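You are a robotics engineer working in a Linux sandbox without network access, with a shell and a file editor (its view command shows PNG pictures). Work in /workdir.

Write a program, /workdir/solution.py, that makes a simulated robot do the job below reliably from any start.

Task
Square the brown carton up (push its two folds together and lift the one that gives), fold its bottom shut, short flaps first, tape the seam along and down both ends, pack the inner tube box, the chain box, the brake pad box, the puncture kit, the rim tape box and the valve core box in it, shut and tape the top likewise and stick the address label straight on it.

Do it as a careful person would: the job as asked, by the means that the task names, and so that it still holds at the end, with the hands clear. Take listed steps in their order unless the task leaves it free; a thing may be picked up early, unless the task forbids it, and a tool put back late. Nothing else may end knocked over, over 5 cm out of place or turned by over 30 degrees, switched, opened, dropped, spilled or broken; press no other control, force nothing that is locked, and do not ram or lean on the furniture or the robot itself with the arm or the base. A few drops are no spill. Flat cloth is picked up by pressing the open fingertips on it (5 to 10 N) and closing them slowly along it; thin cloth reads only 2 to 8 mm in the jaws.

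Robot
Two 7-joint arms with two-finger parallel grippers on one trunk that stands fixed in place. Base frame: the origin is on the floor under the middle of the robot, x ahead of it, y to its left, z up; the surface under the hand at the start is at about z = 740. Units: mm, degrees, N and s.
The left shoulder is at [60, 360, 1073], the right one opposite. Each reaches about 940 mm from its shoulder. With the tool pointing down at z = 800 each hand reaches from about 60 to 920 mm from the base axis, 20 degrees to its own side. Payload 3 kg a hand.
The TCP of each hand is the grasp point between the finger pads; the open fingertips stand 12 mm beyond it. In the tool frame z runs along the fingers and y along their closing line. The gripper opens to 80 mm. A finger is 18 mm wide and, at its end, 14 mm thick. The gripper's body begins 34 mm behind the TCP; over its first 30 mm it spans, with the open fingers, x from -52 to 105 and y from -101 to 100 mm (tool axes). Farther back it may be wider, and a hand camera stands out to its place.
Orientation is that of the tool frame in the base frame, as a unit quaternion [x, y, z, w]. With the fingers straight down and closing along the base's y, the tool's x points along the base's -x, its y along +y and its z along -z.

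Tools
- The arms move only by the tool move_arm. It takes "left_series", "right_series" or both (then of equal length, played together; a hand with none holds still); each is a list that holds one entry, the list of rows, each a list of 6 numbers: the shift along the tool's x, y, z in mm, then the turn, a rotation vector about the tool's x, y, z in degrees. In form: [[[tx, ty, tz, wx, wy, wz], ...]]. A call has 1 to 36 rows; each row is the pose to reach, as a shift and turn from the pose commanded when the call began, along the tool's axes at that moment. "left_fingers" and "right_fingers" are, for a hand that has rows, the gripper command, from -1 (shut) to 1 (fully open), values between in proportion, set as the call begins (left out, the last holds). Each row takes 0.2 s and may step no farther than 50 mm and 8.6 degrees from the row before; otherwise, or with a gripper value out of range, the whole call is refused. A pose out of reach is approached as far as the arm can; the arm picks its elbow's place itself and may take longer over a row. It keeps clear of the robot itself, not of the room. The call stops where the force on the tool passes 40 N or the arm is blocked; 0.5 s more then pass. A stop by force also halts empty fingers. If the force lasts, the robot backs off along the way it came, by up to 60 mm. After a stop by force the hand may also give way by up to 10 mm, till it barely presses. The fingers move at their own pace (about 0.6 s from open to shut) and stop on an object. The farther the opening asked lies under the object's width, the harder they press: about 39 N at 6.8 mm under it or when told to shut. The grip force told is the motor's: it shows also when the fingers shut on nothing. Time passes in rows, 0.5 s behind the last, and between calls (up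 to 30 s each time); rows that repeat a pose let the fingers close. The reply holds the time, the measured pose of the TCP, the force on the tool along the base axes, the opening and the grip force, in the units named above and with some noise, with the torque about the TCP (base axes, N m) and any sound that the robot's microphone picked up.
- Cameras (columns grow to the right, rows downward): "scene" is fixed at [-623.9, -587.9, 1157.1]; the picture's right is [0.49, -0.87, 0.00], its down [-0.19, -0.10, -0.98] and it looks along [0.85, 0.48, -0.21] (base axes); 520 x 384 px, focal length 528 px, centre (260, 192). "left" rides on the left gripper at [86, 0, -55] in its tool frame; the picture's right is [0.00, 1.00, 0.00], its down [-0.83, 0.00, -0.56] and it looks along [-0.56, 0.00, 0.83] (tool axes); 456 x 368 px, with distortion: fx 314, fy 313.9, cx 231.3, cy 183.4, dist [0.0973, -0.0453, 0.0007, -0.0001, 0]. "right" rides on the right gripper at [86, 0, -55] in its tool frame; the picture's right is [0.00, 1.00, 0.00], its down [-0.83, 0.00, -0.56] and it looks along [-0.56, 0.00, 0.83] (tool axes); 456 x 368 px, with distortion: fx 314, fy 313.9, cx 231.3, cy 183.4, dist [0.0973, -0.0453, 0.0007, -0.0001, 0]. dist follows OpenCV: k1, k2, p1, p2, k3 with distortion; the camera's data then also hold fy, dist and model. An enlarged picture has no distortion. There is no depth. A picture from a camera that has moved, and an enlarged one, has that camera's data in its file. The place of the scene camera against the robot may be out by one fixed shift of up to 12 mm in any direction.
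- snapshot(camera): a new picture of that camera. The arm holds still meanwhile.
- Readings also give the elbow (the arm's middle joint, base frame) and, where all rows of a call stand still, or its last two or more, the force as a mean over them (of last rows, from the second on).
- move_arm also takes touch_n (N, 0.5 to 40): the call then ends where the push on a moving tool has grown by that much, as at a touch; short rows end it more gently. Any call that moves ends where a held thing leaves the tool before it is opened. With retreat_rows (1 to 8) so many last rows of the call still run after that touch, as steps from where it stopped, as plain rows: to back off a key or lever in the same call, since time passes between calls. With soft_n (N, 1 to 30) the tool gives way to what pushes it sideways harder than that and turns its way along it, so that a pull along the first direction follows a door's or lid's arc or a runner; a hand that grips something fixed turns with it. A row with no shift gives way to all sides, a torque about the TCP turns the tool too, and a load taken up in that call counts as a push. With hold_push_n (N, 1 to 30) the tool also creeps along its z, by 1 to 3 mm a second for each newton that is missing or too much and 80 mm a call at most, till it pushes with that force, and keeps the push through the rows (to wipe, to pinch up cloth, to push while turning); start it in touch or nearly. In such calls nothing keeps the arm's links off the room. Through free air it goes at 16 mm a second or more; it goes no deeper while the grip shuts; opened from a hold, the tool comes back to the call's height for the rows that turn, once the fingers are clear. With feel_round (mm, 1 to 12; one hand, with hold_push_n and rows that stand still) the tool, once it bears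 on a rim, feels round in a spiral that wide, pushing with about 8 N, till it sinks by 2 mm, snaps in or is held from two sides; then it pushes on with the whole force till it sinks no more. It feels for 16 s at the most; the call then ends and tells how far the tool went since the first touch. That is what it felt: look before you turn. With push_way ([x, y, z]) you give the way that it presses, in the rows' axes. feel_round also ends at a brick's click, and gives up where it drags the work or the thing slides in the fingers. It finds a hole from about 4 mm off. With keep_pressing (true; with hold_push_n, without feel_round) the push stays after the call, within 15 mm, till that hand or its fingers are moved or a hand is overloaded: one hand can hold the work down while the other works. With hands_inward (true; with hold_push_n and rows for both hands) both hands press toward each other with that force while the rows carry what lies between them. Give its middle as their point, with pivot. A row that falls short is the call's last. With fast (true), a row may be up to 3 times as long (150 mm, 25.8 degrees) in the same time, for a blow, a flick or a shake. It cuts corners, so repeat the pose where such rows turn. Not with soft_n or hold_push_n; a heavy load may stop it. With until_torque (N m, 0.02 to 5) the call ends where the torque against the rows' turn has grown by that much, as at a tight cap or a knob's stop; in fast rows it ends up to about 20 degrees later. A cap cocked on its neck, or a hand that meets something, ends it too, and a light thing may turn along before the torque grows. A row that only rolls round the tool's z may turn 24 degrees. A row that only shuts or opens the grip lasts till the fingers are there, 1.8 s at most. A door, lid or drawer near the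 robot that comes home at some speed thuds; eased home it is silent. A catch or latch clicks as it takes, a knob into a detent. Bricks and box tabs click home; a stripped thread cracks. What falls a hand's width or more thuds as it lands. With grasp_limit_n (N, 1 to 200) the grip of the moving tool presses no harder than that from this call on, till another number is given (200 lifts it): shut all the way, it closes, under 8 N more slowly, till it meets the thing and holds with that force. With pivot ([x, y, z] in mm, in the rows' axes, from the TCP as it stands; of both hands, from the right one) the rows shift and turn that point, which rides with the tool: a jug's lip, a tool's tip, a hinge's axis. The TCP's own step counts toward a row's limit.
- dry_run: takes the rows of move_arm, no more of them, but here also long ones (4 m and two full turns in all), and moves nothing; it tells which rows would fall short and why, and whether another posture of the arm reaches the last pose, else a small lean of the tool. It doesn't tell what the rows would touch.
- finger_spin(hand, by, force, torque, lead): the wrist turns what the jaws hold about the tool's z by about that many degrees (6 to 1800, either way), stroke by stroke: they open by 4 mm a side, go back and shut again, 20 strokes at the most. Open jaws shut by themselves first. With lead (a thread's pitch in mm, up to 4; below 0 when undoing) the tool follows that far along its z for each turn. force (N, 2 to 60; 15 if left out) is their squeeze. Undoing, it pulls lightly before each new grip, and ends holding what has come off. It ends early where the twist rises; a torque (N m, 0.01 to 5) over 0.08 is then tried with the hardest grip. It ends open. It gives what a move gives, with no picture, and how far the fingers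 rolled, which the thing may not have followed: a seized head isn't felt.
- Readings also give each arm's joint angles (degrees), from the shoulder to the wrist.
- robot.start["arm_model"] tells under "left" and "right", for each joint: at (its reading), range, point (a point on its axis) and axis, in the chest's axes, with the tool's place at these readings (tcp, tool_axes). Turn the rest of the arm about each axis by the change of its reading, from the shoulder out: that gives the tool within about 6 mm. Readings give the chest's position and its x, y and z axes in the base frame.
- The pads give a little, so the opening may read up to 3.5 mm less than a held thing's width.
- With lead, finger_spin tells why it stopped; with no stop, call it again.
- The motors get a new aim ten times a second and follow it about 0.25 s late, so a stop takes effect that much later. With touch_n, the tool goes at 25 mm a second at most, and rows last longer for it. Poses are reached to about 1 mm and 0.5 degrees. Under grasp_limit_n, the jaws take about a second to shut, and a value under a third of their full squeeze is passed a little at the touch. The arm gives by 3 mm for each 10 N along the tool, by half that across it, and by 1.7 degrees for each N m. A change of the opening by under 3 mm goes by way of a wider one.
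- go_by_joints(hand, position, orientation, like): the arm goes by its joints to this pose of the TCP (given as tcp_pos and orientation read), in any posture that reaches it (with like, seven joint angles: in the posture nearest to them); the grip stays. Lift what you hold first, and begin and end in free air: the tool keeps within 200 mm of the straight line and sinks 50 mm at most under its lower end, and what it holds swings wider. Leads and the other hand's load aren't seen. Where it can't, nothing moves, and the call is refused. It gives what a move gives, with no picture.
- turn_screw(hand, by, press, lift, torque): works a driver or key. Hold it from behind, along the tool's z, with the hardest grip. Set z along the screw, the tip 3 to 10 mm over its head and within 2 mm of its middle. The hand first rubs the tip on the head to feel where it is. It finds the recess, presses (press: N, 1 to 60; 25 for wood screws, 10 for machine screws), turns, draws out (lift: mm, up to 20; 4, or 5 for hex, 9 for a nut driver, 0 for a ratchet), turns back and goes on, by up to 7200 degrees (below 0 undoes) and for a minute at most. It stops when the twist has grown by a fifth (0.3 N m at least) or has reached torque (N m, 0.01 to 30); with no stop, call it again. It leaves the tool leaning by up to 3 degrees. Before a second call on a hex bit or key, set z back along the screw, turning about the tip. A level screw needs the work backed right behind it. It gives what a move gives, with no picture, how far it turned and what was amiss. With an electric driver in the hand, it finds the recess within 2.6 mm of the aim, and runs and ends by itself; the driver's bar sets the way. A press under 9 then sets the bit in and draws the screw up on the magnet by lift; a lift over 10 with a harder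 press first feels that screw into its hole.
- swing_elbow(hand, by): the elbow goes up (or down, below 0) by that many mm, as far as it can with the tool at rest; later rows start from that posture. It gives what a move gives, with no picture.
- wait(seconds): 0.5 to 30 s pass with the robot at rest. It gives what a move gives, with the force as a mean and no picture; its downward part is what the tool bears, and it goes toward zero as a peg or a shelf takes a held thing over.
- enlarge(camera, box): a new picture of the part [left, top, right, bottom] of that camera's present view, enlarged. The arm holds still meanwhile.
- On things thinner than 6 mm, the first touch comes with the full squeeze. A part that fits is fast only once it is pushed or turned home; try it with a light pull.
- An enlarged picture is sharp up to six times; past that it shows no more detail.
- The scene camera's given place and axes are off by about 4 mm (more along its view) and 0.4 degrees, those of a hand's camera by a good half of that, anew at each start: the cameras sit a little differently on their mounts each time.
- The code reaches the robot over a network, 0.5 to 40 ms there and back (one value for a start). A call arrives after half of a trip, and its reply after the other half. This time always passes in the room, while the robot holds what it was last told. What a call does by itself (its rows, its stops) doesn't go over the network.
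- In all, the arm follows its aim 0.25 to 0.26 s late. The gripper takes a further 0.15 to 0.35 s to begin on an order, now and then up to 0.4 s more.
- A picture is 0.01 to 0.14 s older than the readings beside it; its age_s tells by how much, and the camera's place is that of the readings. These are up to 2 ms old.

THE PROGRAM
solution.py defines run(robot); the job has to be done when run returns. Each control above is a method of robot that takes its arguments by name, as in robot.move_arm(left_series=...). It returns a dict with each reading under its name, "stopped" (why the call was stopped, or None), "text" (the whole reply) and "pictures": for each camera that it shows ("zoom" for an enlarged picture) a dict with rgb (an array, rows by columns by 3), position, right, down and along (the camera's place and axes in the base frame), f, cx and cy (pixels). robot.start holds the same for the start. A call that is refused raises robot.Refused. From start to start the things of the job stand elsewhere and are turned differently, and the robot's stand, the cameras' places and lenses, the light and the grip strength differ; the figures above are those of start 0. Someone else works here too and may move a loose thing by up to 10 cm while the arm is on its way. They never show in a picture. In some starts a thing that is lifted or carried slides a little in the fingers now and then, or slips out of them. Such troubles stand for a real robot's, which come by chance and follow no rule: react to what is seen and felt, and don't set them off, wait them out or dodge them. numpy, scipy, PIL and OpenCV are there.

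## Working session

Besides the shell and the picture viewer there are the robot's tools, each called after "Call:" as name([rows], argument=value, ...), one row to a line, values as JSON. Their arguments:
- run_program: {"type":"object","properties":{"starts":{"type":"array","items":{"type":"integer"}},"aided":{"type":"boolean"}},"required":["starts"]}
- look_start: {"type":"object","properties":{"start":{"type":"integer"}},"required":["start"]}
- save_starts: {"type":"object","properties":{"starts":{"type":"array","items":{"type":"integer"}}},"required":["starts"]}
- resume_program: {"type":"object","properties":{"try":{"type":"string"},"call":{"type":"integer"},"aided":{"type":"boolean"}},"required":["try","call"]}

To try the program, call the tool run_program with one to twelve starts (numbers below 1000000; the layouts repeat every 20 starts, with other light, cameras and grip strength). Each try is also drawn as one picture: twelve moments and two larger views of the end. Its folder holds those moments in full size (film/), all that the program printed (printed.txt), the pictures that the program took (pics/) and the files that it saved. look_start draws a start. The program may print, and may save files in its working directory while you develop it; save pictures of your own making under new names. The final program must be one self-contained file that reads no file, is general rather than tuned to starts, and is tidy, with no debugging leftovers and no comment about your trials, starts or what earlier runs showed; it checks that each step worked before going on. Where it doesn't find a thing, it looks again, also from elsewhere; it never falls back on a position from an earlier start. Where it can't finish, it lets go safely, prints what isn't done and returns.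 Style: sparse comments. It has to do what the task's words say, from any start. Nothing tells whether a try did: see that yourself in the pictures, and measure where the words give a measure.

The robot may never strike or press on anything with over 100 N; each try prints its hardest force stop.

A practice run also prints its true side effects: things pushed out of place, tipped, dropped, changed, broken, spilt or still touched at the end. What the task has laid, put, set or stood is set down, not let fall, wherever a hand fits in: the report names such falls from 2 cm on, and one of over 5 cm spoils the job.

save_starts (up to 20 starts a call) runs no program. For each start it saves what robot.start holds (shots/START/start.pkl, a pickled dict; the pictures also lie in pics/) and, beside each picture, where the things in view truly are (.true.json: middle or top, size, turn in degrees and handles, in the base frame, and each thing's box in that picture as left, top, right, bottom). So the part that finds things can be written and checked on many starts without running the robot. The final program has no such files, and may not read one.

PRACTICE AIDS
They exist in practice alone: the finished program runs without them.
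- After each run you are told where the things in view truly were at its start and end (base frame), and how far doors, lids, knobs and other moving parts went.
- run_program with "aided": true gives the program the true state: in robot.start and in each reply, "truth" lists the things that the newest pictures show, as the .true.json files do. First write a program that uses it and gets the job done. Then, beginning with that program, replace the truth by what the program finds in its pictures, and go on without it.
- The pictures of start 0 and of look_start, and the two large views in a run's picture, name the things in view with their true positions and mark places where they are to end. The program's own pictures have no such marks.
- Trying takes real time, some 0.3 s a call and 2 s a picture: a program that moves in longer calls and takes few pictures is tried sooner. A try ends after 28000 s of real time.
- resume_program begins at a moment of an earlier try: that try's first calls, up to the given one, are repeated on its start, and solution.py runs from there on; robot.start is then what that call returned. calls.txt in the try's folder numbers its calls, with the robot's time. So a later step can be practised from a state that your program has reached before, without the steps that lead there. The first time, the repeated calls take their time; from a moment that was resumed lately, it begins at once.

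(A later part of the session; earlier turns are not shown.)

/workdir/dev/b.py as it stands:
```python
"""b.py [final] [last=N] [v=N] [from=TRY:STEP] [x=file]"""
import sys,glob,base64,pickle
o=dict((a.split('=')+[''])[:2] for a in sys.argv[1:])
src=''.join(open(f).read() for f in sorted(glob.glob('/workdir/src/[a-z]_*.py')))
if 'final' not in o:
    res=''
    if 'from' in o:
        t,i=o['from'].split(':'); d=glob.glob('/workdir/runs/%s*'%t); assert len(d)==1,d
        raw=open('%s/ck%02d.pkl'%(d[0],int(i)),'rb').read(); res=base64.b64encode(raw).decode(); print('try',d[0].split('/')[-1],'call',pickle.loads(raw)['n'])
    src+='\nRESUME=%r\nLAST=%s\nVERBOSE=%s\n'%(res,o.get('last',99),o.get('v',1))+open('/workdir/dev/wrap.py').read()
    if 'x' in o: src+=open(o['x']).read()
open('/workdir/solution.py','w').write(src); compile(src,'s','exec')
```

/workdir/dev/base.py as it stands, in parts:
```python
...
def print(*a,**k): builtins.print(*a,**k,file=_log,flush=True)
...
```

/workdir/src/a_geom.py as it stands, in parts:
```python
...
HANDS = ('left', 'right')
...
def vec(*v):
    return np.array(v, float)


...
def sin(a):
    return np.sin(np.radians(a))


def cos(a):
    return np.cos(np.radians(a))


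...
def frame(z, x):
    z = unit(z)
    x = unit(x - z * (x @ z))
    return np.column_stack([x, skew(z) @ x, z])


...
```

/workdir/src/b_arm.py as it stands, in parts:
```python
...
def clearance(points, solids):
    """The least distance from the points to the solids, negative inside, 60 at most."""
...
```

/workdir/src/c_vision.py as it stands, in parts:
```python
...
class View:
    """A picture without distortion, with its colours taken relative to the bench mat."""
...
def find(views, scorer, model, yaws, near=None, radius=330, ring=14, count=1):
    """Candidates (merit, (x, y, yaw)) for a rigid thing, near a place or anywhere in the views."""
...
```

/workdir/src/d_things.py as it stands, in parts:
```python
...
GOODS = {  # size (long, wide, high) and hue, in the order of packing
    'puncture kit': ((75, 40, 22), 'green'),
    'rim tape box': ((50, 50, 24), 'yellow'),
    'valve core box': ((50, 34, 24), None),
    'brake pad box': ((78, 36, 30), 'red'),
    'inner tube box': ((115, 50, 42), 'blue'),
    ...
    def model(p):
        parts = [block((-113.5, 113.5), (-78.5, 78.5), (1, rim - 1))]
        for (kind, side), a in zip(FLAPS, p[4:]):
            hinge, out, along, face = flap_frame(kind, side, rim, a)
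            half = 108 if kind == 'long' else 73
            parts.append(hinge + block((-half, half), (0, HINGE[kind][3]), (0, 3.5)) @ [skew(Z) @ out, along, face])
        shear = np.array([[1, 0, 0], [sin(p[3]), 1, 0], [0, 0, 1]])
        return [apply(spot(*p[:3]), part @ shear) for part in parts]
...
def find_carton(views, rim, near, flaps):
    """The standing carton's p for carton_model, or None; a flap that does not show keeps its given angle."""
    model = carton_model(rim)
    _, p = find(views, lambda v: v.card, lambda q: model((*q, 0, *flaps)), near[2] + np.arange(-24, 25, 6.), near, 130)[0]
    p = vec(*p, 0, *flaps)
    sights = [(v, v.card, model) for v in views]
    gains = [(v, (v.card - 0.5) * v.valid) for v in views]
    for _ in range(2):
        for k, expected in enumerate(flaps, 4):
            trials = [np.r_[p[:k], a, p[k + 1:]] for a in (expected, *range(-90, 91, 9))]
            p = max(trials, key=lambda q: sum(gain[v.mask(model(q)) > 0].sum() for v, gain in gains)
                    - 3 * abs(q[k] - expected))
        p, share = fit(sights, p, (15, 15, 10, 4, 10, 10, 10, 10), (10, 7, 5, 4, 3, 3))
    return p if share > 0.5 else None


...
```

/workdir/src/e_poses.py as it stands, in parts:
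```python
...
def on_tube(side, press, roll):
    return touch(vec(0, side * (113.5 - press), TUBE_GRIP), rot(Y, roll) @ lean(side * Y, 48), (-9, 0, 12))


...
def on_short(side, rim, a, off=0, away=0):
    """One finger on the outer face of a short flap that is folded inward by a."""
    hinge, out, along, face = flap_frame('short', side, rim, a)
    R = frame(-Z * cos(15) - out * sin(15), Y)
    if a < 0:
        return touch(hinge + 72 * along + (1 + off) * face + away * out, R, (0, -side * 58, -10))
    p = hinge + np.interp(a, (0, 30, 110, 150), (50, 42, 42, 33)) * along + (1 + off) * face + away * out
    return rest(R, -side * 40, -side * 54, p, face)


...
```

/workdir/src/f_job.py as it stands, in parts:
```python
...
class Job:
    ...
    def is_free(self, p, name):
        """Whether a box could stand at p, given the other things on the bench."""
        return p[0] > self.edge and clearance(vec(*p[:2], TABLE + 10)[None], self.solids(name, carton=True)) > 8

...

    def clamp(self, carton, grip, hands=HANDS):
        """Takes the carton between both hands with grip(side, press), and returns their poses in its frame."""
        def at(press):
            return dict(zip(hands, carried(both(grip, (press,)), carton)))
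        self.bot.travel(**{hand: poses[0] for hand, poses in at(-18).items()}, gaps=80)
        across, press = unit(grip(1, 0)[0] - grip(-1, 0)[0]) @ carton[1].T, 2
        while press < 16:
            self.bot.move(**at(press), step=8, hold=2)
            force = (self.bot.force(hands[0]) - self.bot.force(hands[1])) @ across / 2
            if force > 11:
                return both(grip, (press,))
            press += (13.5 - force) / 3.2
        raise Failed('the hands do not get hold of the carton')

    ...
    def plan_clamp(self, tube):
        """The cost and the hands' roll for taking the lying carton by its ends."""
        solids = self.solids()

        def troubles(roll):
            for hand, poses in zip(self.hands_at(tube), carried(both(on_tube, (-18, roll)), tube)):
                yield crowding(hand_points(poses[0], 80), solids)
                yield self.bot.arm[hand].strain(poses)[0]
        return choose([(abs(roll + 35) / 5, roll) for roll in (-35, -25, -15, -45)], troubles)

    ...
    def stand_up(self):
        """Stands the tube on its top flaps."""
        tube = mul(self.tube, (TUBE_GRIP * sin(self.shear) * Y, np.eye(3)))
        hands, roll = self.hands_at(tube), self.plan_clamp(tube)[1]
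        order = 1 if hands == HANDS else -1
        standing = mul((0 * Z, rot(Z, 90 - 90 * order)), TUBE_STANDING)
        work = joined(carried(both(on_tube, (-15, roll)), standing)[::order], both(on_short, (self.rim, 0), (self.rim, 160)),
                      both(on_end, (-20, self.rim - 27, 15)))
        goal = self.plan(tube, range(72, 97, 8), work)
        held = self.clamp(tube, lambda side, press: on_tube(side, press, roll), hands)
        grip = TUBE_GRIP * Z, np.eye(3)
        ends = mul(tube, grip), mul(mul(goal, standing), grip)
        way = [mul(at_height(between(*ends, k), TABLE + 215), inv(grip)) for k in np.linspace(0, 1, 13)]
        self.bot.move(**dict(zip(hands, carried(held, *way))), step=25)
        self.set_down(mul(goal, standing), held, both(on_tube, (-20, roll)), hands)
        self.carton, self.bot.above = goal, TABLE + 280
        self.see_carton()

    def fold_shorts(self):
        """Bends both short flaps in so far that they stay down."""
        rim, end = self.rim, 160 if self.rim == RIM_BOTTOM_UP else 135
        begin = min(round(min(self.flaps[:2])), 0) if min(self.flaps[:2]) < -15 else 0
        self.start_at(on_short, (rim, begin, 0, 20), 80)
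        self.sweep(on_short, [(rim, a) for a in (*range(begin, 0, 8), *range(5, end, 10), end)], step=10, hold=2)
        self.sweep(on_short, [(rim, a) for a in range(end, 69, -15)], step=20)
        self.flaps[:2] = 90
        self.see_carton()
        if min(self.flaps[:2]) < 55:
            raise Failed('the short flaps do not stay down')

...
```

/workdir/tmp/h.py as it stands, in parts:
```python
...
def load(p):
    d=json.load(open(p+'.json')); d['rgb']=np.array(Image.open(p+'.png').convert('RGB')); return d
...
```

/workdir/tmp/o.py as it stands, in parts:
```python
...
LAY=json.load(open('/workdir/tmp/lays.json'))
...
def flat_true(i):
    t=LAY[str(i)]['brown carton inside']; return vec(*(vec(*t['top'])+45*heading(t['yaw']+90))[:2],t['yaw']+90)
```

```bash
cd /workdir; ls runs/054_start1 | tr '\n' ' '; grep -v find_box runs/054_start1/log.txt | sed -n '/== 1/,/== 4/p' | cut -c1-200
```

```text
calls.txt ck00.pkl ck01.pkl ck02.pkl ck03.pkl ck04.pkl ck05.pkl end_left.png end_right.png end_scene.png film film.png log.txt pics printed.txt solution.py v010_flat.pkl v010_flat.png v013_flat.pkl v013_flat.png v026_tube.pkl v026_tube.png v038_carton.pkl v038_carton.png v041_carton.pkl v041_carton.png v049_carton.pkl v049_carton.png v061_carton.pkl v061_carton.png v069_carton.pkl v069_carton.png == 1 square the carton (call 10, 9s)
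    11 move 19s l [ 521   80 1033] F[ 0.1 -1.1 -0.2] g80 q[18, 1, 13, 124, 2, 55, -61] r [ 522 -249 1040] F[-0.5 -0.2 -0.2] g80 q[18, -10, -5, 135, 1, 55, -78] 
  13 find_flat  [498.7 -11.1  16.2] err [-2.3 -1.1] 0.2 0.3s
  choose (np.float64(62.05625442497393), (42, 60))
  choose (np.float64(9.274616635787925), -25)
  choose (np.float64(9.274616635787925), -25)
  choose (np.float64(6.203923069877452), -25)
  choose (np.float64(4.0), -15)
  choose (np.float64(6.0), 150)
    14 move 23s l [511 103 881] F[ 0.2  0.3 -0.4] g40 q[19, 13, 10, 134, -5, 34, -40] r [ 569 -240  890] F[0.4 0.  0. ] g80 q[17, 13, -5, 132, 16, 38, -77] 
    15 move 24s l [512 104 816] F[0.4 1.  0.1] g40 q[20, 22, 8, 133, -8, 25, -38] r [ 569 -238  827] F[ 0.1 -0.8  0. ] g80 q[17, 21, -4, 131, 21, 30, -82] 
    16 move 26s l [505 122 762] F[ 0.1 -0.2  0.3] g40 q[20, 29, 6, 134, -11, 18, -37] r [ 574 -260  770] F[-0.5 -0.4  0.3] g80 q[13, 29, -2, 129, 24, 24, -87] 
    17 move 27s l [505 122 754] F[-0.2 -0.2  1.5] g40 q[21, 30, 6, 134, -12, 17, -37] r [ 574 -260  765] F[-0.6  1.4  5.2] g80 q[13, 30, -2, 129, 24, 23, -87] 
    18 move 30s l [508 112 754] F[-4.3  9.9  2.3] g40 q[22, 31, 6, 132, -12, 18, -37] r [ 572 -251  764] F[ 5.  -8.8  2.2] g80 q[14, 30, -2, 129, 24, 23, -85] 
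    19 move 37s l [543  -8 868] F[-1.2  1.5 -0.1] g40 q[20, 25, 17, 122, 0, 25, -40] r [ 612 -253  910] F[ 1.2 -1.4 -0.3] g80 q[7, 22, -7, 115, 47, 66, -45] 
    20 move 40s l [558 -62 890] F[ 0.   0.4 -0.8] g40 q[-14, 44, 56, 125, 20, -5, -71] r [ 602 -217  934] F[ 0.2 -0.6 -0.6] g80 q[5, 22, -4, 115, 53, 72, -46] 
    21 move 45s l [546 -19 773] F[-0.5  0.9  0. ] g40 q[-17, 61, 52, 126, 11, -16, -79] r [ 599 -205  917] F[0.5 0.6 2.5] g80 q[20, 15, -7, 123, 26, 46, -23] 
    22 move 47s l [543 -12 764] F[-0.3  0.1 -0.3] g40 q[-11, 56, 46, 126, 15, -13, -77] r [ 608 -235  923] F[-0.6  0.2  0.4] g80 q[19, 15, -9, 122, 23, 47, -22] 
    23 move 48s l [543  -9 862] F[ 1.1  0.6 -1.3] g40 q[-17, 40, 54, 131, 25, -4, -76] r [ 624 -289  967] F[ 0.6  0.5 -0.5] g80 q[15, 12, -12, 118, 20, 54, -25] 
    24 move 51s l [ 539    9 1118] F[ 0.  -1.4  0.5] g80 q[-3, 7, 41, 105, -4, 68, -51] r [ 541 -321 1112] F[-0.2 -0.7 -0.6] g80 q[16, -13, -11, 127, -1, 66, -85] 
  26 find_tube  [ 544.2 -155.3   16.5   -9.3] err [-2.8 -2.3] -0.5 C[547.0, -153.0, 742.0] y-73.0 t0 bbf=0 btf=0 bw=99.3 ltf=1.1 lw=80.7 rbf=-0 rw=80.7 0.2s
== 2 stand it bottom up (call 26, 51s)
  choose (np.float64(4.0), -15)
  plan [572. -96.  96.] cost 0.8 1.8s
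    27 move 56s l [508 -34 966] F[-1.  -0.9  0.6] g80 q[-27, 34, 72, 141, 24, -21, -78] r [ 589 -313  969] F[ 0.7 -0.1 -0.3] g80 q[12, 14, -22, 122, 56, 74, -155] 
    28 move 57s l [506 -33 852] F[-0.2  0.4  0.5] g80 q[-10, 47, 49, 138, 1, -33, -66] r [ 588 -313  848] F[ 0.1 -0.7 -0.2] g80 q[9, 28, -18, 121, 65, 68, -167] 
    29 move 59s l [512 -50 851] F[-4.7  6.4  1. ] g80 q[-8, 47, 48, 135, 2, -31, -66] r [ 586 -296  848] F[ 4.6 -6.  -1.2] g80 q[10, 27, -17, 122, 66, 66, -166] 
    30 move 60s l [512 -51 851] F[-5.6 10.   1.9] g80 q[-8, 47, 48, 135, 2, -30, -66] r [ 585 -297  848] F[ 5.4 -7.7 -1.2] g80 q[10, 27, -17, 123, 66, 66, -166] 
    31 move 61s l [513 -52 851] F[-7.2 12.1  1. ] g80 q[-7, 47, 48, 135, 2, -30, -66] r [ 585 -297  848] F[  7.  -11.4  -0.5] g80 q[10, 27, -17, 123, 66, 66, -166] 
    32 move 67s l [589  30 960] F[-0.2  3.7 -0.6] g80 q[-35, 67, 66, 96, 20, 71, -34] r [ 610 -219  956] F[ 0.1 -3.3 -0.2] g80 q[8, 51, -16, 75, 56, 126, -68] 
    33 move 69s l [589  30 880] F[0.  6.1 3.2] g80 q[-31, 74, 60, 93, 17, 70, -39] r [ 612 -219  878] F[ 2.8 -7.2  4.5] g79 q[7, 59, -14, 72, 55, 122, -70] 
    34 move 70s l [589  31 875] F[-2.6 12.7  6. ] g80 q[-31, 74, 60, 92, 17, 70, -40] r [ 612 -220  871] F[ 2.4 -7.1  6. ] g79 q[8, 60, -16, 72, 56, 122, -72] 
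    35 move 72s l [586  51 872] F[ 0.  -0.4  0.4] g80 q[-34, 73, 59, 95, 17, 71, -40] r [ 613 -240  868] F[-0.3  0.4  1.1] g80 q[6, 61, -16, 70, 55, 124, -73] 
    36 move 76s l [ 570   70 1144] F[ 1.5 -0.1 -0.9] g80 q[-44, 18, 81, 103, -17, 74, -49] r [ 572 -264 1145] F[ 0.8 -0.8  0.1] g80 q[29, -8, -18, 116, 0, 71, -79] 
  38 find_carton  None C[499.0, -69.0, 866.0] y-77.0 t90 bbf=0 bw=118.2 fbf=0.6 lbf=1 lw=61.8 rbf=1.4 rw=61.8 0.8s
    39 move 79s l [ 655   79 1184] F[ 0.9 -1.   0.5] g80 q[-23, 35, 69, 75, -30, 90, -73] r [ 488 -271 1183] F[ 0.3 -0.2 -0.3] g80 q[28, -24, -14, 126, -5, 76, -49] 
  41 find_carton  [572.8 -54.2 102.6   1.3   0.7 -75.   -1.8  13.3] err [1.6 -1.4] 0.9 | C[499.0, -69.0, 866.0] y-77.0 t90 bbf=0 bw=118.2 fbf=0.6 lbf=1 lw=61.8 rbf=1.4 rw=61.8 0.9s
== 3 fold the short bottom flaps (call 41, 79s)
    42 move 84s l [ 520  196 1045] F[-0.9  0.6 -0.3] g80 q[-106, 21, 124, 139, -7, 46, 36] r [ 629 -302 1046] F[-0.2 -0.4 -0.3] g80 q[21, 8, -21, 113, 20, 64, -21] 
    43 move 86s l [518 195 908] F[ 0.1 -0.5  1.1] g80 q[-58, 13, 74, 145, 2, 24, 25] r [ 629 -300  903] F[-1.1  0.5  0.3] g80 q[20, 20, -17, 119, 28, 48, -30] 
    44 move 94s l [545  79 887] F[ 0.2 -5.1  0.8] g80 q[-24, 25, 50, 132, -17, 23, 50] r [ 603 -186  886] F[-1.   3.6  1.8] g80 q[28, 20, -13, 122, 31, 42, -21] 
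    45 move 95s l [544  81 885] F[ 0.9 -3.9  1. ] g80 q[-24, 25, 50, 132, -17, 23, 49] r [ 604 -188  884] F[-1.6  3.1  2.4] g80 q[28, 20, -13, 122, 31, 42, -21] 
    46 move 96s l [549  65 930] F[ 0.2 -0.2  0.6] g80 q[-28, 21, 56, 130, -13, 29, 49] r [ 602 -171  927] F[-1.2 -0.4 -0.4] g80 q[30, 16, -14, 121, 27, 46, -16] 
    47 move 101s l [ 572  111 1142] F[ 0.4 -1.3  0.8] g80 q[-57, 19, 91, 106, -18, 74, -51] r [ 571 -219 1143] F[-0.5  0.  -0.3] g80 q[28, -6, -13, 114, 0, 71, -75] 
  49 find_carton  [569.9 -54.1 101.4   2.1  91.7  89.4  -1.9  -1.5] err [4.1 -1.2] 2.5 | C[495.0, -65.0, 866.0] y-79.0 t90 bbf=-1.5 bw=92.5 fbf=-1.5 lbf=82.8 lw=87.5 rbf=84.4 rw=87.5 0.8s
== 4 move it within reach of the tape gun (call 49, 101s)
```

```bash
cd /workdir; ls runs/054_start1/film runs/054_start1/pics | tr '\n' ' '; cat tmp/mont.py
```

```text
runs/054_start1/film: 00_0s.png 01_19s.png 02_24s.png 03_37s.png 04_51s.png 05_67s.png 06_76s.png 07_93s.png 08_107s.png 09_122s.png 10_130s.png 11_137s.png  runs/054_start1/pics: 000_left.json 000_left.png 000_right.json 000_right.png 000_scene.json 000_scene.png 002_left.json 002_left.png 003_right.json 003_right.png 005_left.json 005_left.png 006_right.json 006_right.png 009_left.json 009_left.png 011_left.json 011_left.png 014_left.json 014_left.png 015_right.json 015_right.png 032_left.json 032_left.png 033_right.json 033_right.png 047_left.json 047_left.png 048_right.json 048_right.png 050_left.json 050_left.png 051_right.json 051_right.png 061_left.json 061_left.png 062_right.json 062_right.png 076_left.json 076_left.png 077_right.json 077_right.png 085_left.json 085_left.png 086_right.json 086_right.png 087_scene.json 087_scene.png 088_left.json 088_left.png 089_right.json 089_right.png import sys
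from PIL import Image, ImageDraw
def mont(files,out,cols=3,scale=1,labels=None):
    ims=[Image.open(f).convert('RGB') if isinstance(f,str) else f for f in files]
    ims=[i.resize((int(i.width*scale),int(i.height*scale)),Image.LANCZOS) for i in ims]
    w=max(i.width for i in ims);h=max(i.height for i in ims)
    rows=(len(ims)+cols-1)//cols
    M=Image.new('RGB',(w*cols,h*rows))
    d=ImageDraw.Draw(M)
    for k,i in enumerate(ims):
        M.paste(i,((k%cols)*w,(k//cols)*h))
        t=labels[k] if labels else (files[k].split('/')[-1] if isinstance(files[k],str) else str(k))
        d.rectangle([(k%cols)*w,(k//cols)*h,(k%cols)*w+6*len(t)+4,(k//cols)*h+12],fill=(0,0,0))
        d.text(((k%cols)*w+2,(k//cols)*h),t,fill=(255,255,0))
    M.save(out)
if __name__=='__main__':
    mont(sys.argv[4:],sys.argv[1],int(sys.argv[2]),float(sys.argv[3]))
```

View /workdir/runs/054_start1/film.png

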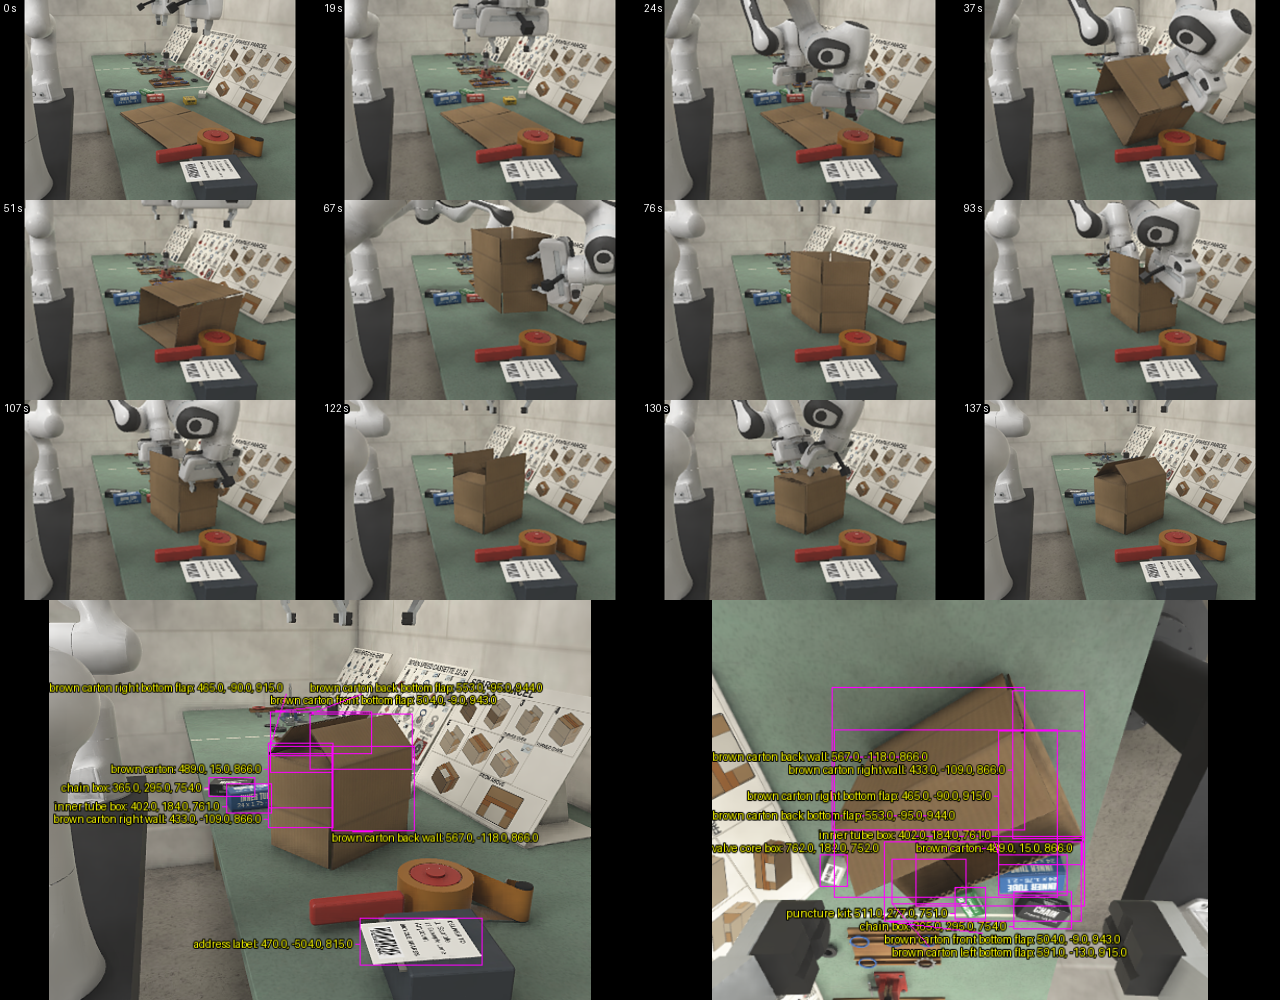

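```bash
cd /workdir; python3 tmp/mont.py tmp/m.png 2 1 runs/054_start1/film/05_67s.png runs/054_start1/film/06_76s.png runs/054_start1/pics/047_left.png runs/054_start1/pics/048_right.png; grep -A7 "== 2" runs/054_start{2,8,5}/log.txt | grep -c .; for s in 2 8 5; do sed -n '/== 2/,/== 3/p' runs/054_start$s/log.txt | sed 's/q\[[^]]*\]//g' | cut -c1-170 | tail -9; done
```

```text
26
    29 move 59s l [424 126 845] F[-3.5  6.7  1.8] g80  r [ 427 -131  846] F[ 2.2 -5.9  1.9] g80  
    30 move 60s l [424 126 845] F[ 0.  13.2  0.7] g80  r [ 427 -130  846] F[  2.2 -11.4   3.2] g80  
    31 move 66s l [467 131 956] F[-0.5 10.4  0.2] g80  r [ 494 -124  955] F[  1.5 -10.5  -0.2] g80  
    32 move 68s l [466 132 873] F[-1.5  8.9  0.1] g80  r [ 494 -124  875] F[ 1.6 -8.1 -0.9] g80  
    33 move 69s l [466 131 866] F[ 0.3 10.1 -0.5] g80  r [ 495 -124  868] F[  1.2 -10.3  -0.4] g80  
    34 move 70s l [464 151 867] F[-0.3  0.   0.4] g80  r [ 496 -143  868] F[0.  0.2 1. ] g80  
    35 move 75s l [ 453  165 1146] F[ 0.2 -0.3 -0.7] g80  r [ 451 -165 1145] F[ 0.8 -0.5 -0.7] g80  
  37 find_carton  [455.4   4.5  96.2   0.4  -4.8  -7.8  -0.4   1.2] err [-2.0 2.3] 0.6 | C[377.0, -6.0, 866.0] y-84.0 t90 bbf=0 bw=90.3 fbf=0 lbf=0 lw=89.7 rbf=-0 rw=89.7
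== 3 fold the short bottom flaps (call 37, 75s)
    30 move 63s l [571 159 849] F[-1.   9.4  5. ] g80  r [574 -98 844] F[ 2.5 -7.4  1.5] g80  
    31 move 64s l [571 158 849] F[-1.6 12.4  7.5] g80  r [575 -98 844] F[  1.8 -10.2   0.4] g80  
    32 move 70s l [612 202 958] F[-1.8 11.2  0.4] g80  r [642 -53 954] F[  1.9 -11.4  -1.5] g80  
    33 move 72s l [612 201 876] F[-2.3 12.5 -0.3] g80  r [641 -54 873] F[  2.  -12.3  -1.2] g80  
    34 move 73s l [612 202 870] F[-2.4 13.3  2. ] g80  r [641 -53 870] F[  2.  -11.1   8.4] g80  
    35 move 75s l [608 222 868] F[ 0.2  0.7 -0.1] g80  r [641 -74 866] F[-0.6 -0.5  0.1] g80  
    36 move 78s l [ 598  235 1146] F[-0.9  0.4  1. ] g80  r [ 599  -92 1145] F[-0.9 -0.9  0.7] g80  
  38 find_carton  [596.4  70.1  99.9   3.6  -3.3  -9.1   0.2   0.7] err [7.1 -0.4] 5.5 | C[520.0, 64.0, 866.0] y-82.0 t90 bbf=0 bw=92.8 fbf=0.6 lbf=1.1 lw=87.2 rbf=-0 rw=
== 3 fold the short bottom flaps (call 38, 78s)
    32 move 69s l [578  47 848] F[10.7 -0.2 -1.1] g80  r [322  64 847] F[-10.5  -0.8   3.9] g80  
    33 move 70s l [578  47 847] F[11.1 -0.6 -1.3] g80  r [322  64 847] F[-11.9  -0.6   5.4] g80  
    34 move 77s l [466 178 955] F[-2.2 16.4 -1. ] g80  r [494 -78 955] F[  1.9 -15.4  -0.3] g80  
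    35 move 78s l [466 177 875] F[-2.6 15.8 -0.2] g80  r [495 -78 875] F[  1.5 -14.9  -0.6] g80  
    36 move 80s l [466 177 867] F[-1.7 14.5 -1.5] g80  r [495 -78 868] F[  1.2 -14.8  -1.1] g80  
    37 move 81s l [464 196 867] F[ 0.   0.5 -0.5] g80  r [494 -97 868] F[-0.1 -0.3 -0.1] g80  
    38 move 84s l [ 453  213 1144] F[ 0.1 -0.5 -0.1] g80  r [ 452 -118 1144] F[ 0.5 -0.1  0. ] g80  
  40 find_carton  [448.1  47.1  96.3   0.6  -9.7  -4.8  -0.1  -0.3] err [0.9 -3.3] 0.9 | C[375.0, 40.0, 866.0] y-84.0 t90 bbf=0 bw=91.1 fbf=0.1 lbf=0 lw=88.9 rbf=-0 rw=88
== 3 fold the short bottom flaps (call 40, 84s)
```

View /workdir/tmp/m.png

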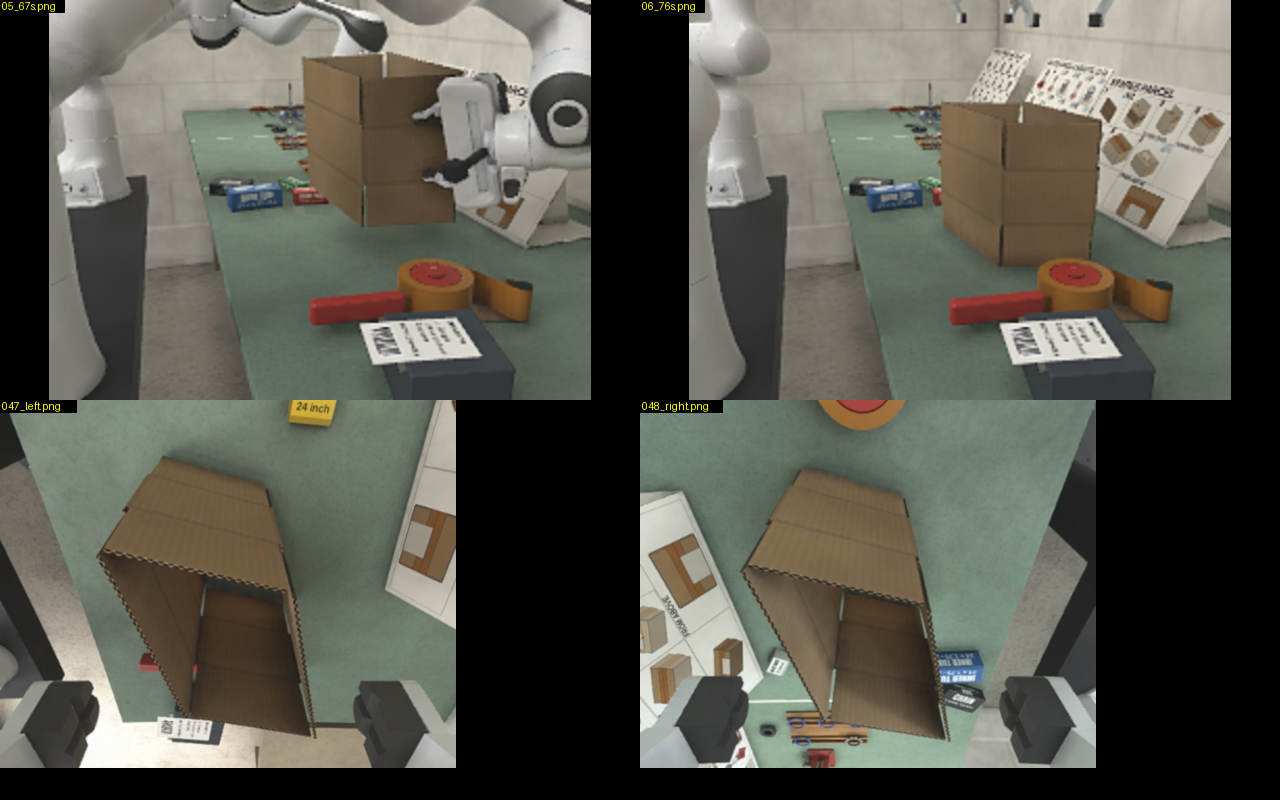

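```bash
cd /workdir; cat tmp/o.py; python3 - <<'E'
exec(open('/workdir/tmp/o.py').read())
for i in range(20):
    L=LAY[i]; c=np.array(L['brown carton']['centre'][:2])
    print(i,c.astype(int),[ (int(np.linalg.norm(np.array(L[n]['centre'][:2])-c)),int(L[n]['centre'][1])) for n in GOODS if n in L])
E
```

```text
import sys,json,glob,os,pickle,time
sys.path.insert(0,'/workdir/tmp')
from PIL import Image
for f in sorted(glob.glob('/workdir/src/[a-y]_*.py')): exec(compile(open(f).read(),f,'exec'))
np.set_printoptions(precision=1,suppress=True,linewidth=170)
LAY=json.load(open('/workdir/tmp/lays.json'))
def loadv(p,gap=80):
    d=json.load(open(p+'.json')); d['rgb']=np.array(Image.open(p+'.png').convert('RGB'))
    R=np.column_stack([d['right'],d['down'],d['along']])@np.column_stack([Y,np.cross(CAMERA_ALONG,Y),CAMERA_ALONG]).T
    return View(d,(vec(*d['position'])-R@CAMERA_AT,R),gap)
def draw(v,parts,img=None,col=(255,0,255)):
    img=v.rgb.copy() if img is None else img
    for p in outline_points(v,parts)[3]: cv2.circle(img,(int(round(p[0])),int(round(p[1]))),1,col,-1)
    return img
def grey3(m): return np.dstack([(np.clip(m,0,1)*255).astype(np.uint8)]*3)
def sheet(ims,cols,scale=1,out='/workdir/tmp/m.png'):
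    ims=[cv2.resize(i,None,fx=scale,fy=scale,interpolation=cv2.INTER_AREA if scale<1 else cv2.INTER_LINEAR) for i in ims]
    ims+=[ims[0]*0]*(-len(ims)%cols)
    Image.fromarray(np.vstack([np.hstack(ims[i:i+cols]) for i in range(0,len(ims),cols)])).save(out)
SURV={i:(f'/workdir/runs/051_start{i}/' if i else '/workdir/runs/050_start0/') for i in (0,1,2,3,4,6,7,8,9,10)}
OVER={**{i:f'/workdir/runs/052_start{i}/' for i in (5,*range(11,20))},**SURV}
def flat_true(i):
    t=LAY[str(i)]['brown carton inside']; return vec(*(vec(*t['top'])+45*heading(t['yaw']+90))[:2],t['yaw']+90)Traceback (most recent call last):
  File "<stdin>", line 3, in <module>
KeyError: 0
```

```bash
cd /workdir; python3 - <<'E'
exec(open('/workdir/tmp/o.py').read())
P=[]
for i in range(20):
    L=LAY[str(i)]; c=flat_true(i)[:2]
    P+=[(*L[n]['centre'][:2],*(np.array(L[n]['centre'][:2])-c)) for n in GOODS if n in L]
P=np.array(P); print(P.min(0),P.max(0),np.linalg.norm(P[:,2:],axis=1).max(),len(P)); print(list(LAY['0']))
E
```

```text
[ 314.    -1.  -285.1  -69. ] [830.  530.  289.4 383.8] 466.95050492564735 120
['brown carton', 'inner tube box', 'brown carton inside', 'chain box', 'brake pad box', 'puncture kit', 'rim tape box', 'valve core box', 'address label', 'red tape gun', 'label feeder', 'brown carton left top flap', 'brown carton front top flap', 'brown carton left wall', 'brown carton right top flap', 'brown carton right wall', 'brown carton back top flap', 'brown carton back wall', 'brown carton back bottom flap', 'brown carton right bottom flap', 'brown carton front bottom flap', 'brown carton left bottom flap', 'sprocket spacer', 'twelve-tooth sprocket', 'spacer rest', 'leaflet']
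```

```bash
cd /workdir; python3 - <<'E'
import re
def sub(f,a,b,n=1):
    s=open(f).read(); assert s.count(a)>=1,(f,a); open(f,'w').write(s.replace(a,b) if n==0 else s.replace(a,b,n))
sub('src/e_poses.py',"    R = frame(-Z * cos(15) - out * sin(15), Y)\n","    tilt = np.interp(a, (130, 170), (15, 5))\n    R = frame(-Z * cos(tilt) - out * sin(tilt), Y)\n")
sub('src/f_job.py',"self.rim, 160 if self.rim","self.rim, 170 if self.rim")
sub('src/f_job.py',"for roll in (-35, -25, -15, -45)","for roll in (-35, -25, -45)")
sub('src/f_job.py',"def clamp(self, carton, grip, hands=HANDS):","def clamp(self, carton, grip, hands=HANDS, gap=80, want=11):")
sub('src/f_job.py',"for hand, poses in at(-18).items()}, gaps=80)","for hand, poses in at(-18).items()}, gaps=gap)")
sub('src/f_job.py',"if force > 11:","if force > want:")
sub('src/f_job.py',"press += (13.5 - force) / 3.2","press += (want + 2.5 - force) / 3.2")
sub('src/f_job.py',"on_tube(side, press, roll), hands)\n","on_tube(side, press, roll), hands, 72, 8)\n")
sub('src/f_job.py',"return p[0] > self.edge and clearance(","return p[0] > self.edge and np.linalg.norm(p[:2] - self.flat[0][:2]) < 600 and clearance(")
sub('src/d_things.py',"""    _, p = find(views, lambda v: v.card, lambda q: model((*q, 0, *flaps)), near[2] + np.arange(-24, 25, 6.), near, 130)[0]
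    p = vec(*p, 0, *flaps)
""","""    merit = 0
    for shear in (0, 24, -24):
        more, q = find(views, lambda v: v.card, lambda q: model((*q, shear, *flaps)), near[2] + np.arange(-24, 25, 6.), near, 130)[0]
        if more > merit + 0.1 or not shear:
            merit, p = more, vec(*q, shear, *flaps)
        if merit > 0.7:
            break
""")
E
cat > tmp/rv.py <<'E'
exec(open('/workdir/tmp/o.py').read())
def views(f): return [View(p,t,g,hidden=h) for p,t,g,h in pickle.load(open(f,'rb'))]
E
python3 - <<'E'
exec(open('/workdir/tmp/rv.py').read())
for f in ('v038','v041'):
    t=time.time(); print(find_carton(views(f'/workdir/runs/054_start1/{f}_carton.pkl'),177,vec(572,-96,96),vec(0,0,0,0)),time.time()-t)
E
python3 dev/b.py v=1 && python3 dev/mock.py 2 | tail -3
```

```text
[568.4 -91.8 102.5  20.3  -7.4  -4.1   8.2   4.4] 1.6263396739959717
[571.6 -88.2  99.3  23.3  -2.1  -7.2   0.4   3.7] 1.1173980236053467
DONE 344 0.0
end 
calls 297 rows 2196 pics 50
```

Call:
run_program(starts=[2,8,1,5], aided=true)

```text
start 2: the program ran to its end; ended at 439 s after 245 calls; force stops 0; side effects: none; picture: runs/055_start2/film.png
truly, at the start (base frame, mm): brown carton middle [423.0, 100.0, 742.0], turned -90.0 degrees; inner tube box middle [420.0, 412.0, 761.0], turned 117.0 degrees; brown carton inside top [378.0, 100.0, 818.0], turned -90.0 degrees; chain box middle [314.0, 415.0, 754.0], turned 84.0 degrees; brake pad box middle [600.0, 31.0, 755.0], turned -131.0 degrees; puncture kit middle [638.0, 167.0, 751.0], turned -103.0 degrees; rim tape box middle [671.0, 353.0, 752.0], turned 77.0 degrees; valve core box middle [512.0, 381.0, 752.0], turned -127.0 degrees; address label middle [423.0, -410.0, 815.0], turned -90.0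 degrees; brown carton back top flap middle [512.0, -50.0, 751.0], turned to 0.0 degrees (shut 90.0, open 0.0); brown carton back wall middle [423.0, -50.0, 751.0], turned to 178.0 degrees (shut 90.0, open 0.0); brown carton back bottom flap middle [334.0, -50.0, 751.0], turned to 0.0 degrees (shut 90.0, open 0.0); brown carton front top flap middle [512.0, 100.0, 742.0], turned to 0.0 degrees (shut 90.0, open 0.0); red tape gun middle [452.0, -254.0, 769.0], turned 0.0 degrees; brown carton left top flap middle [508.0, 135.0, 748.0], turned to 0.0 degrees (shut 90.0, open 0.0); brown carton left wall middle [423.0, 135.0, 748.0], turned to 2.0 degrees (shut 90.0, open 0.0)
truly, at the end (base frame, mm): brown carton middle [455.0, 1.0, 792.0], turned -91.0 degrees; inner tube box middle [382.0, 4.0, 776.0], turned 180.0 degrees; brown carton inside top [378.0, 2.0, 748.0], turned -91.0 degrees; chain box middle [314.0, 415.0, 754.0], turned 84.0 degrees; brake pad box middle [413.0, 56.0, 762.0], turned -2.0 degrees; puncture kit middle [414.0, -44.0, 758.0], turned 179.0 degrees; rim tape box middle [343.0, -55.0, 760.0], turned 89.0 degrees; valve core box middle [345.0, 56.0, 760.0], turned 179.0 degrees; address label middle [423.0, -410.0, 815.0], turned -90.0 degrees; brown carton right top flap middle [376.0, -146.0, 855.0], turned to -66.1 degrees (shut 90.0, open 0.0); sprocket spacer middle [553.0, 505.0, 755.0], turned -90.0 degrees; brown carton left top flap middle [381.0, 147.0, 856.0], turned to -64.6 degrees (shut 90.0, open 0.0); brown carton left wall middle [381.0, 112.0, 793.0], turned to 88.5 degrees (shut 90.0, open 0.0); twelve-tooth sprocket middle [563.0, 590.0, 756.0], turned -90.0 degrees; brown carton front top flap middle [489.0, 0.0, 861.0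], turned to -61.3 degrees (shut 90.0, open 0.0); brown carton back top flap middle [269.0, 1.0, 863.0], turned to -60.5 degrees (shut 90.0, open 0.0)
truly, parts that move: brown carton back top flap turns from 90 (shut) to 0 (open) degrees: 0 at the start, -117 to 1.1 on the way, -60.5 at the end; brown carton back wall turns from 90 (shut) to 0 (open) degrees: 178 at the start, 46.1 to 178 on the way, 91.5 at the end; brown carton back bottom flap turns from 90 (shut) to 0 (open) degrees: 0 at the start, 0 to 90 on the way, 89.6 at the end; brown carton front top flap turns from 90 (shut) to 0 (open) degrees: 0 at the start, -118.5 to 0.8 on the way, -61.3 at the end; brown carton left top flap turns from 90 (shut) to 0 (open) degrees: 0 at the start, -123.8 to 0 on the way, -64.6 at the end; brown carton left wall turns from 90 (shut) to 0 (open) degrees: 2 at the start, 2 to 133.9 on the way, 88.5 at the end; brown carton left bottom flap turns from 90 (shut) to 0 (open) degrees: 0 at the start, 0 to 161.2 on the way, 89.7 at the end; brown carton right top flap turns from 90 (shut) to 0 (open) degrees: -0 at the start, -126.5 to -0 on the way, -66.1 at the end

start 8: the program ran to its end; ended at 239 s after 134 calls; force stops 0; side effects: none; picture: runs/055_start8/film.png
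truly, at the start (base frame, mm): brown carton middle [573.0, 200.0, 742.0], turned -90.0 degrees; inner tube box middle [611.0, 465.0, 761.0], turned 97.0 degrees; brown carton inside top [528.0, 200.0, 818.0], turned -90.0 degrees; chain box middle [498.0, 470.0, 754.0], turned 3.0 degrees; brake pad box middle [804.0, 486.0, 755.0], turned -163.0 degrees; puncture kit middle [757.0, 402.0, 751.0], turned -172.0 degrees; rim tape box middle [759.0, 306.0, 752.0], turned 70.0 degrees; valve core box middle [705.0, 512.0, 752.0], turned 98.0 degrees; address label middle [573.0, -310.0, 815.0], turned -90.0 degrees; brown carton back bottom flap middle [484.0, 50.0, 751.0], turned to 0.0 degrees (shut 90.0, open 0.0); brown carton right bottom flap middle [488.0, 15.0, 744.0], turned to -0.0 degrees (shut 90.0, open 0.0); sprocket spacer middle [703.0, 605.0, 755.0], turned -90.0 degrees; brown carton back wall middle [573.0, 50.0, 751.0], turned to 178.0 degrees (shut 90.0, open 0.0); brown carton right wall middle [573.0, 15.0, 744.0], turned to 2.0 degrees (shut 90.0, open 0.0); brown carton left bottom flap middle [488.0, 235.0, 748.0], turned to 0.0 degrees (shut 90.0, open 0.0); brown carton front bottom flap middle [484.0, 200.0, 742.0], turned to 0.0 degrees (shut 90.0, open 0.0)
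truly, at the end (base frame, mm): brown carton middle [506.0, 142.0, 866.0], turned -163.0 degrees; inner tube box middle [611.0, 465.0, 761.0], turned 97.0 degrees; brown carton inside top [528.0, 69.0, 911.0], turned -163.0 degrees; chain box middle [498.0, 470.0, 754.0], turned 3.0 degrees; address label middle [573.0, -310.0, 815.0], turned -90.0 degrees; brown carton back wall middle [552.0, -5.0, 866.0], turned to 89.3 degrees (shut 90.0, open 0.0); red tape gun middle [554.0, -209.0, 769.0], turned 15.0 degrees; brown carton back bottom flap middle [541.0, 32.0, 917.0], turned to 90.1 degrees (shut 90.0, open 0.0); label feeder middle [599.0, -310.0, 777.0], turned -90.0 degrees; brown carton right bottom flap middle [458.0, 48.0, 913.0], turned to 90.0 degrees (shut 90.0, open 0.0); brown carton back top flap middle [552.0, -4.0, 778.0], turned to 1.1 degrees (shut 90.0, open 0.0); brown carton front bottom flap middle [517.0, 105.0, 917.0], turned to 90.3 degrees (shut 90.0, open 0.0); brown carton right wall middle [422.0, 37.0, 866.0], turned to 90.7 degrees (shut 90.0, open 0.0); brown carton left bottom flap middle [600.0, 89.0, 913.0], turned to 90.0 degrees (shut 90.0, open 0.0); brown carton left wall middle [636.0, 101.0, 866.0], turned to 90.7 degrees (shut 90.0, open 0.0); brown carton right top flap middle [422.0, 37.0, 782.0], turned to -0.0 degrees (shut 90.0, open 0.0)
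truly, parts that move: brown carton back bottom flap turns from 90 (shut) to 0 (open) degrees: 0 at the start, 0 to 90.3 on the way, 90.1 at the end; brown carton right bottom flap turns from 90 (shut) to 0 (open) degrees: -0 at the start, -0 to 167.5 on the way, 90 at the end; brown carton back wall turns from 90 (shut) to 0 (open) degrees: 178 at the start, 47.7 to 178 on the way, 89.3 at the end; brown carton right wall turns from 90 (shut) to 0 (open) degrees: 2 at the start, 2 to 132.3 on the way, 90.7 at the end; brown carton left bottom flap turns from 90 (shut) to 0 (open) degrees: 0 at the start, 0 to 169 on the way, 90 at the end; brown carton front bottom flap turns from 90 (shut) to 0 (open) degrees: 0 at the start, 0 to 90.3 on the way, 90.3 at the end; brown carton left wall turns from 90 (shut) to 0 (open) degrees: 2 at the start, 2 to 132.3 on the way, 90.7 at the end; brown carton left top flap turns from 90 (shut) to 0 (open) degrees: 0 at the start, 0 to 0 on the way, 0 at the end

start 1: the program ran to its end; ended at 75 s after 51 calls; force stops 0; side effects: none; picture: runs/055_start1/film.png
truly, at the start (base frame, mm): inner tube box middle [402.0, 184.0, 761.0], turned 5.0 degrees; brown carton inside top [458.0, -22.0, 818.0], turned -74.0 degrees; chain box middle [365.0, 295.0, 754.0], turned 157.0 degrees; brake pad box middle [528.0, 175.0, 755.0], turned -5.0 degrees; puncture kit middle [511.0, 277.0, 751.0], turned -67.0 degrees; rim tape box middle [669.0, 108.0, 752.0], turned -6.0 degrees; valve core box middle [762.0, 182.0, 752.0], turned -117.0 degrees; address label middle [470.0, -504.0, 815.0], turned -99.0 degrees; brown carton back wall middle [542.0, -154.0, 751.0], turned to 178.0 degrees (shut 90.0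, open 0.0); brown carton back top flap middle [627.0, -130.0, 751.0], turned to 0.0 degrees (shut 90.0, open 0.0); red tape gun middle [546.0, -327.0, 769.0], turned 2.0 degrees; brown carton back bottom flap middle [457.0, -179.0, 751.0], turned to 0.0 degrees (shut 90.0, open 0.0); brown carton right bottom flap middle [470.0, -211.0, 744.0], turned to -0.0 degrees (shut 90.0, open 0.0); sprocket spacer middle [603.0, 405.0, 755.0], turned -90.0 degrees; sprocket spacer middle [678.0, 405.0, 755.0], turned -90.0 degrees; brown carton front top flap middle [586.0, 15.0, 742.0], turned to 0.0 degrees (shut 90.0, open 0.0)
truly, at the end (base frame, mm): brown carton middle [532.0, -106.0, 742.0], turned -74.0 degrees; inner tube box middle [402.0, 184.0, 761.0], turned 5.0 degrees; brown carton inside top [489.0, -119.0, 818.0], turned -74.0 degrees; chain box middle [365.0, 295.0, 754.0], turned 157.0 degrees; rim tape box middle [669.0, 108.0, 752.0], turned -6.0 degrees; address label middle [470.0, -504.0, 815.0], turned -99.0 degrees; brown carton left wall middle [508.0, -23.0, 815.0], turned to 70.2 degrees (shut 90.0, open 0.0); brown carton right wall middle [570.0, -238.0, 814.0], turned to 70.2 degrees (shut 90.0, open 0.0); brown carton back wall middle [546.0, -155.0, 887.0], turned to 109.8 degrees (shut 90.0, open 0.0); brown carton left bottom flap middle [427.0, -47.0, 815.0], turned to 0.0 degrees (shut 90.0, open 0.0); brown carton right bottom flap middle [489.0, -261.0, 813.0], turned to -0.0 degrees (shut 90.0, open 0.0); brown carton right top flap middle [652.0, -214.0, 813.0], turned to -0.0 degrees (shut 90.0, open 0.0); brown carton left top flap middle [590.0, 0.0, 815.0], turned to 0.0 degrees (shut 90.0, open 0.0); brown carton back bottom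 flap middle [461.0, -179.0, 887.0], turned to 0.0 degrees (shut 90.0, open 0.0); brown carton back top flap middle [632.0, -130.0, 887.0], turned to 0.0 degrees (shut 90.0, open 0.0); red tape gun middle [545.0, -330.0, 769.0], turned -2.0 degrees
truly, parts that move: brown carton back wall turns from 90 (shut) to 0 (open) degrees: 178 at the start, 48.1 to 178 on the way, 109.8 at the end; brown carton back top flap turns from 90 (shut) to 0 (open) degrees: 0 at the start, 0 to 0 on the way, 0 at the end; brown carton back bottom flap turns from 90 (shut) to 0 (open) degrees: 0 at the start, 0 to 0 on the way, 0 at the end; brown carton right bottom flap turns from 90 (shut) to 0 (open) degrees: -0 at the start, -0 to -0 on the way, -0 at the end; brown carton front top flap turns from 90 (shut) to 0 (open) degrees: 0 at the start, 0 to 0 on the way, 0 at the end; brown carton left top flap turns from 90 (shut) to 0 (open) degrees: 0 at the start, 0 to 0 on the way, 0 at the end; brown carton left wall turns from 90 (shut) to 0 (open) degrees: 2 at the start, 2 to 131.9 on the way, 70.2 at the end; brown carton left bottom flap turns from 90 (shut) to 0 (open) degrees: 0 at the start, 0 to 0 on the way, 0 at the end

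start 5: the program ran to its end; ended at 300 s after 163 calls; force stops 0; side effects: none; picture: runs/055_start5/film.png
truly, at the start (base frame, mm): inner tube box middle [412.0, 304.0, 761.0], turned 0.0 degrees; brown carton inside top [623.0, 91.0, 818.0], turned 175.0 degrees; chain box middle [429.0, 430.0, 754.0], turned -27.0 degrees; brake pad box middle [334.0, 416.0, 755.0], turned -89.0 degrees; puncture kit middle [533.0, 291.0, 751.0], turned -79.0 degrees; rim tape box middle [613.0, 366.0, 752.0], turned -67.0 degrees; valve core box middle [750.0, 275.0, 752.0], turned 67.0 degrees; address label middle [434.0, -405.0, 815.0], turned -102.0 degrees; brown carton left top flap middle [647.0, -41.0, 748.0], turned to 0.0 degrees (shut 90.0, open 0.0); brown carton front top flap middle [612.0, -42.0, 742.0], turned to 0.0 degrees (shut 90.0, open 0.0); brown carton left wall middle [654.0, 43.0, 748.0], turned to 2.0 degrees (shut 90.0, open 0.0); brown carton back top flap middle [463.0, -30.0, 751.0], turned to 0.0 degrees (shut 90.0, open 0.0); brown carton back wall middle [470.0, 59.0, 751.0], turned to 178.0 degrees (shut 90.0, open 0.0); brown carton right top flap middle [428.0, -23.0, 744.0], turned to -0.0 degrees (shut 90.0, open 0.0); sprocket spacer middle [603.0, 505.0, 755.0], turned -90.0 degrees; brown carton left bottom flap middle [661.0, 128.0, 748.0], turned to 0.0 degrees (shut 90.0, open 0.0)
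truly, at the end (base frame, mm): brown carton middle [500.0, 1.0, 792.0], turned -91.0 degrees; brown carton inside top [424.0, 2.0, 748.0], turned -91.0 degrees; puncture kit middle [533.0, 291.0, 751.0], turned -79.0 degrees; rim tape box middle [613.0, 366.0, 752.0], turned -67.0 degrees; valve core box middle [750.0, 275.0, 752.0], turned 67.0 degrees; address label middle [434.0, -405.0, 815.0], turned -102.0 degrees; brown carton front top flap middle [500.0, 1.0, 881.0], turned to 0.8 degrees (shut 90.0, open 0.0); brown carton right top flap middle [423.0, -111.0, 877.0], turned to -0.0 degrees (shut 90.0, open 0.0); brown carton left top flap middle [425.0, 112.0, 877.0], turned to 1.2 degrees (shut 90.0, open 0.0); brown carton back top flap middle [348.0, 0.0, 881.0], turned to 1.3 degrees (shut 90.0, open 0.0); brown carton right wall middle [422.0, -111.0, 792.0], turned to 88.9 degrees (shut 90.0, open 0.0); brown carton left wall middle [425.0, 113.0, 792.0], turned to 88.9 degrees (shut 90.0, open 0.0); brown carton back wall middle [347.0, 0.0, 793.0], turned to 91.1 degrees (shut 90.0, open 0.0); brown carton right bottom flap middle [422.0, -73.0, 746.0], turned to 89.9 degrees (shut 90.0, open 0.0); brown carton front bottom flap middle [462.0, 2.0, 742.0], turned to 90.2 degrees (shut 90.0, open 0.0); brown carton left bottom flap middle [425.0, 75.0, 746.0], turned to 89.9 degrees (shut 90.0, open 0.0)
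truly, parts that move: brown carton left top flap turns from 90 (shut) to 0 (open) degrees: 0 at the start, 0 to 1.4 on the way, 1.2 at the end; brown carton front top flap turns from 90 (shut) to 0 (open) degrees: 0 at the start, 0 to 1.7 on the way, 0.8 at the end; brown carton left wall turns from 90 (shut) to 0 (open) degrees: 2 at the start, 2 to 134.9 on the way, 88.9 at the end; brown carton back top flap turns from 90 (shut) to 0 (open) degrees: 0 at the start, 0 to 1.3 on the way, 1.3 at the end; brown carton back wall turns from 90 (shut) to 0 (open) degrees: 178 at the start, 45.1 to 178 on the way, 91.1 at the end; brown carton right top flap turns from 90 (shut) to 0 (open) degrees: -0 at the start, -0 to -0 on the way, -0 at the end; brown carton left bottom flap turns from 90 (shut) to 0 (open) degrees: 0 at the start, 0 to 165.2 on the way, 89.9 at the end; brown carton back bottom flap turns from 90 (shut) to 0 (open) degrees: 0 at the start, 0 to 90.3 on the way, 90 at the end
```

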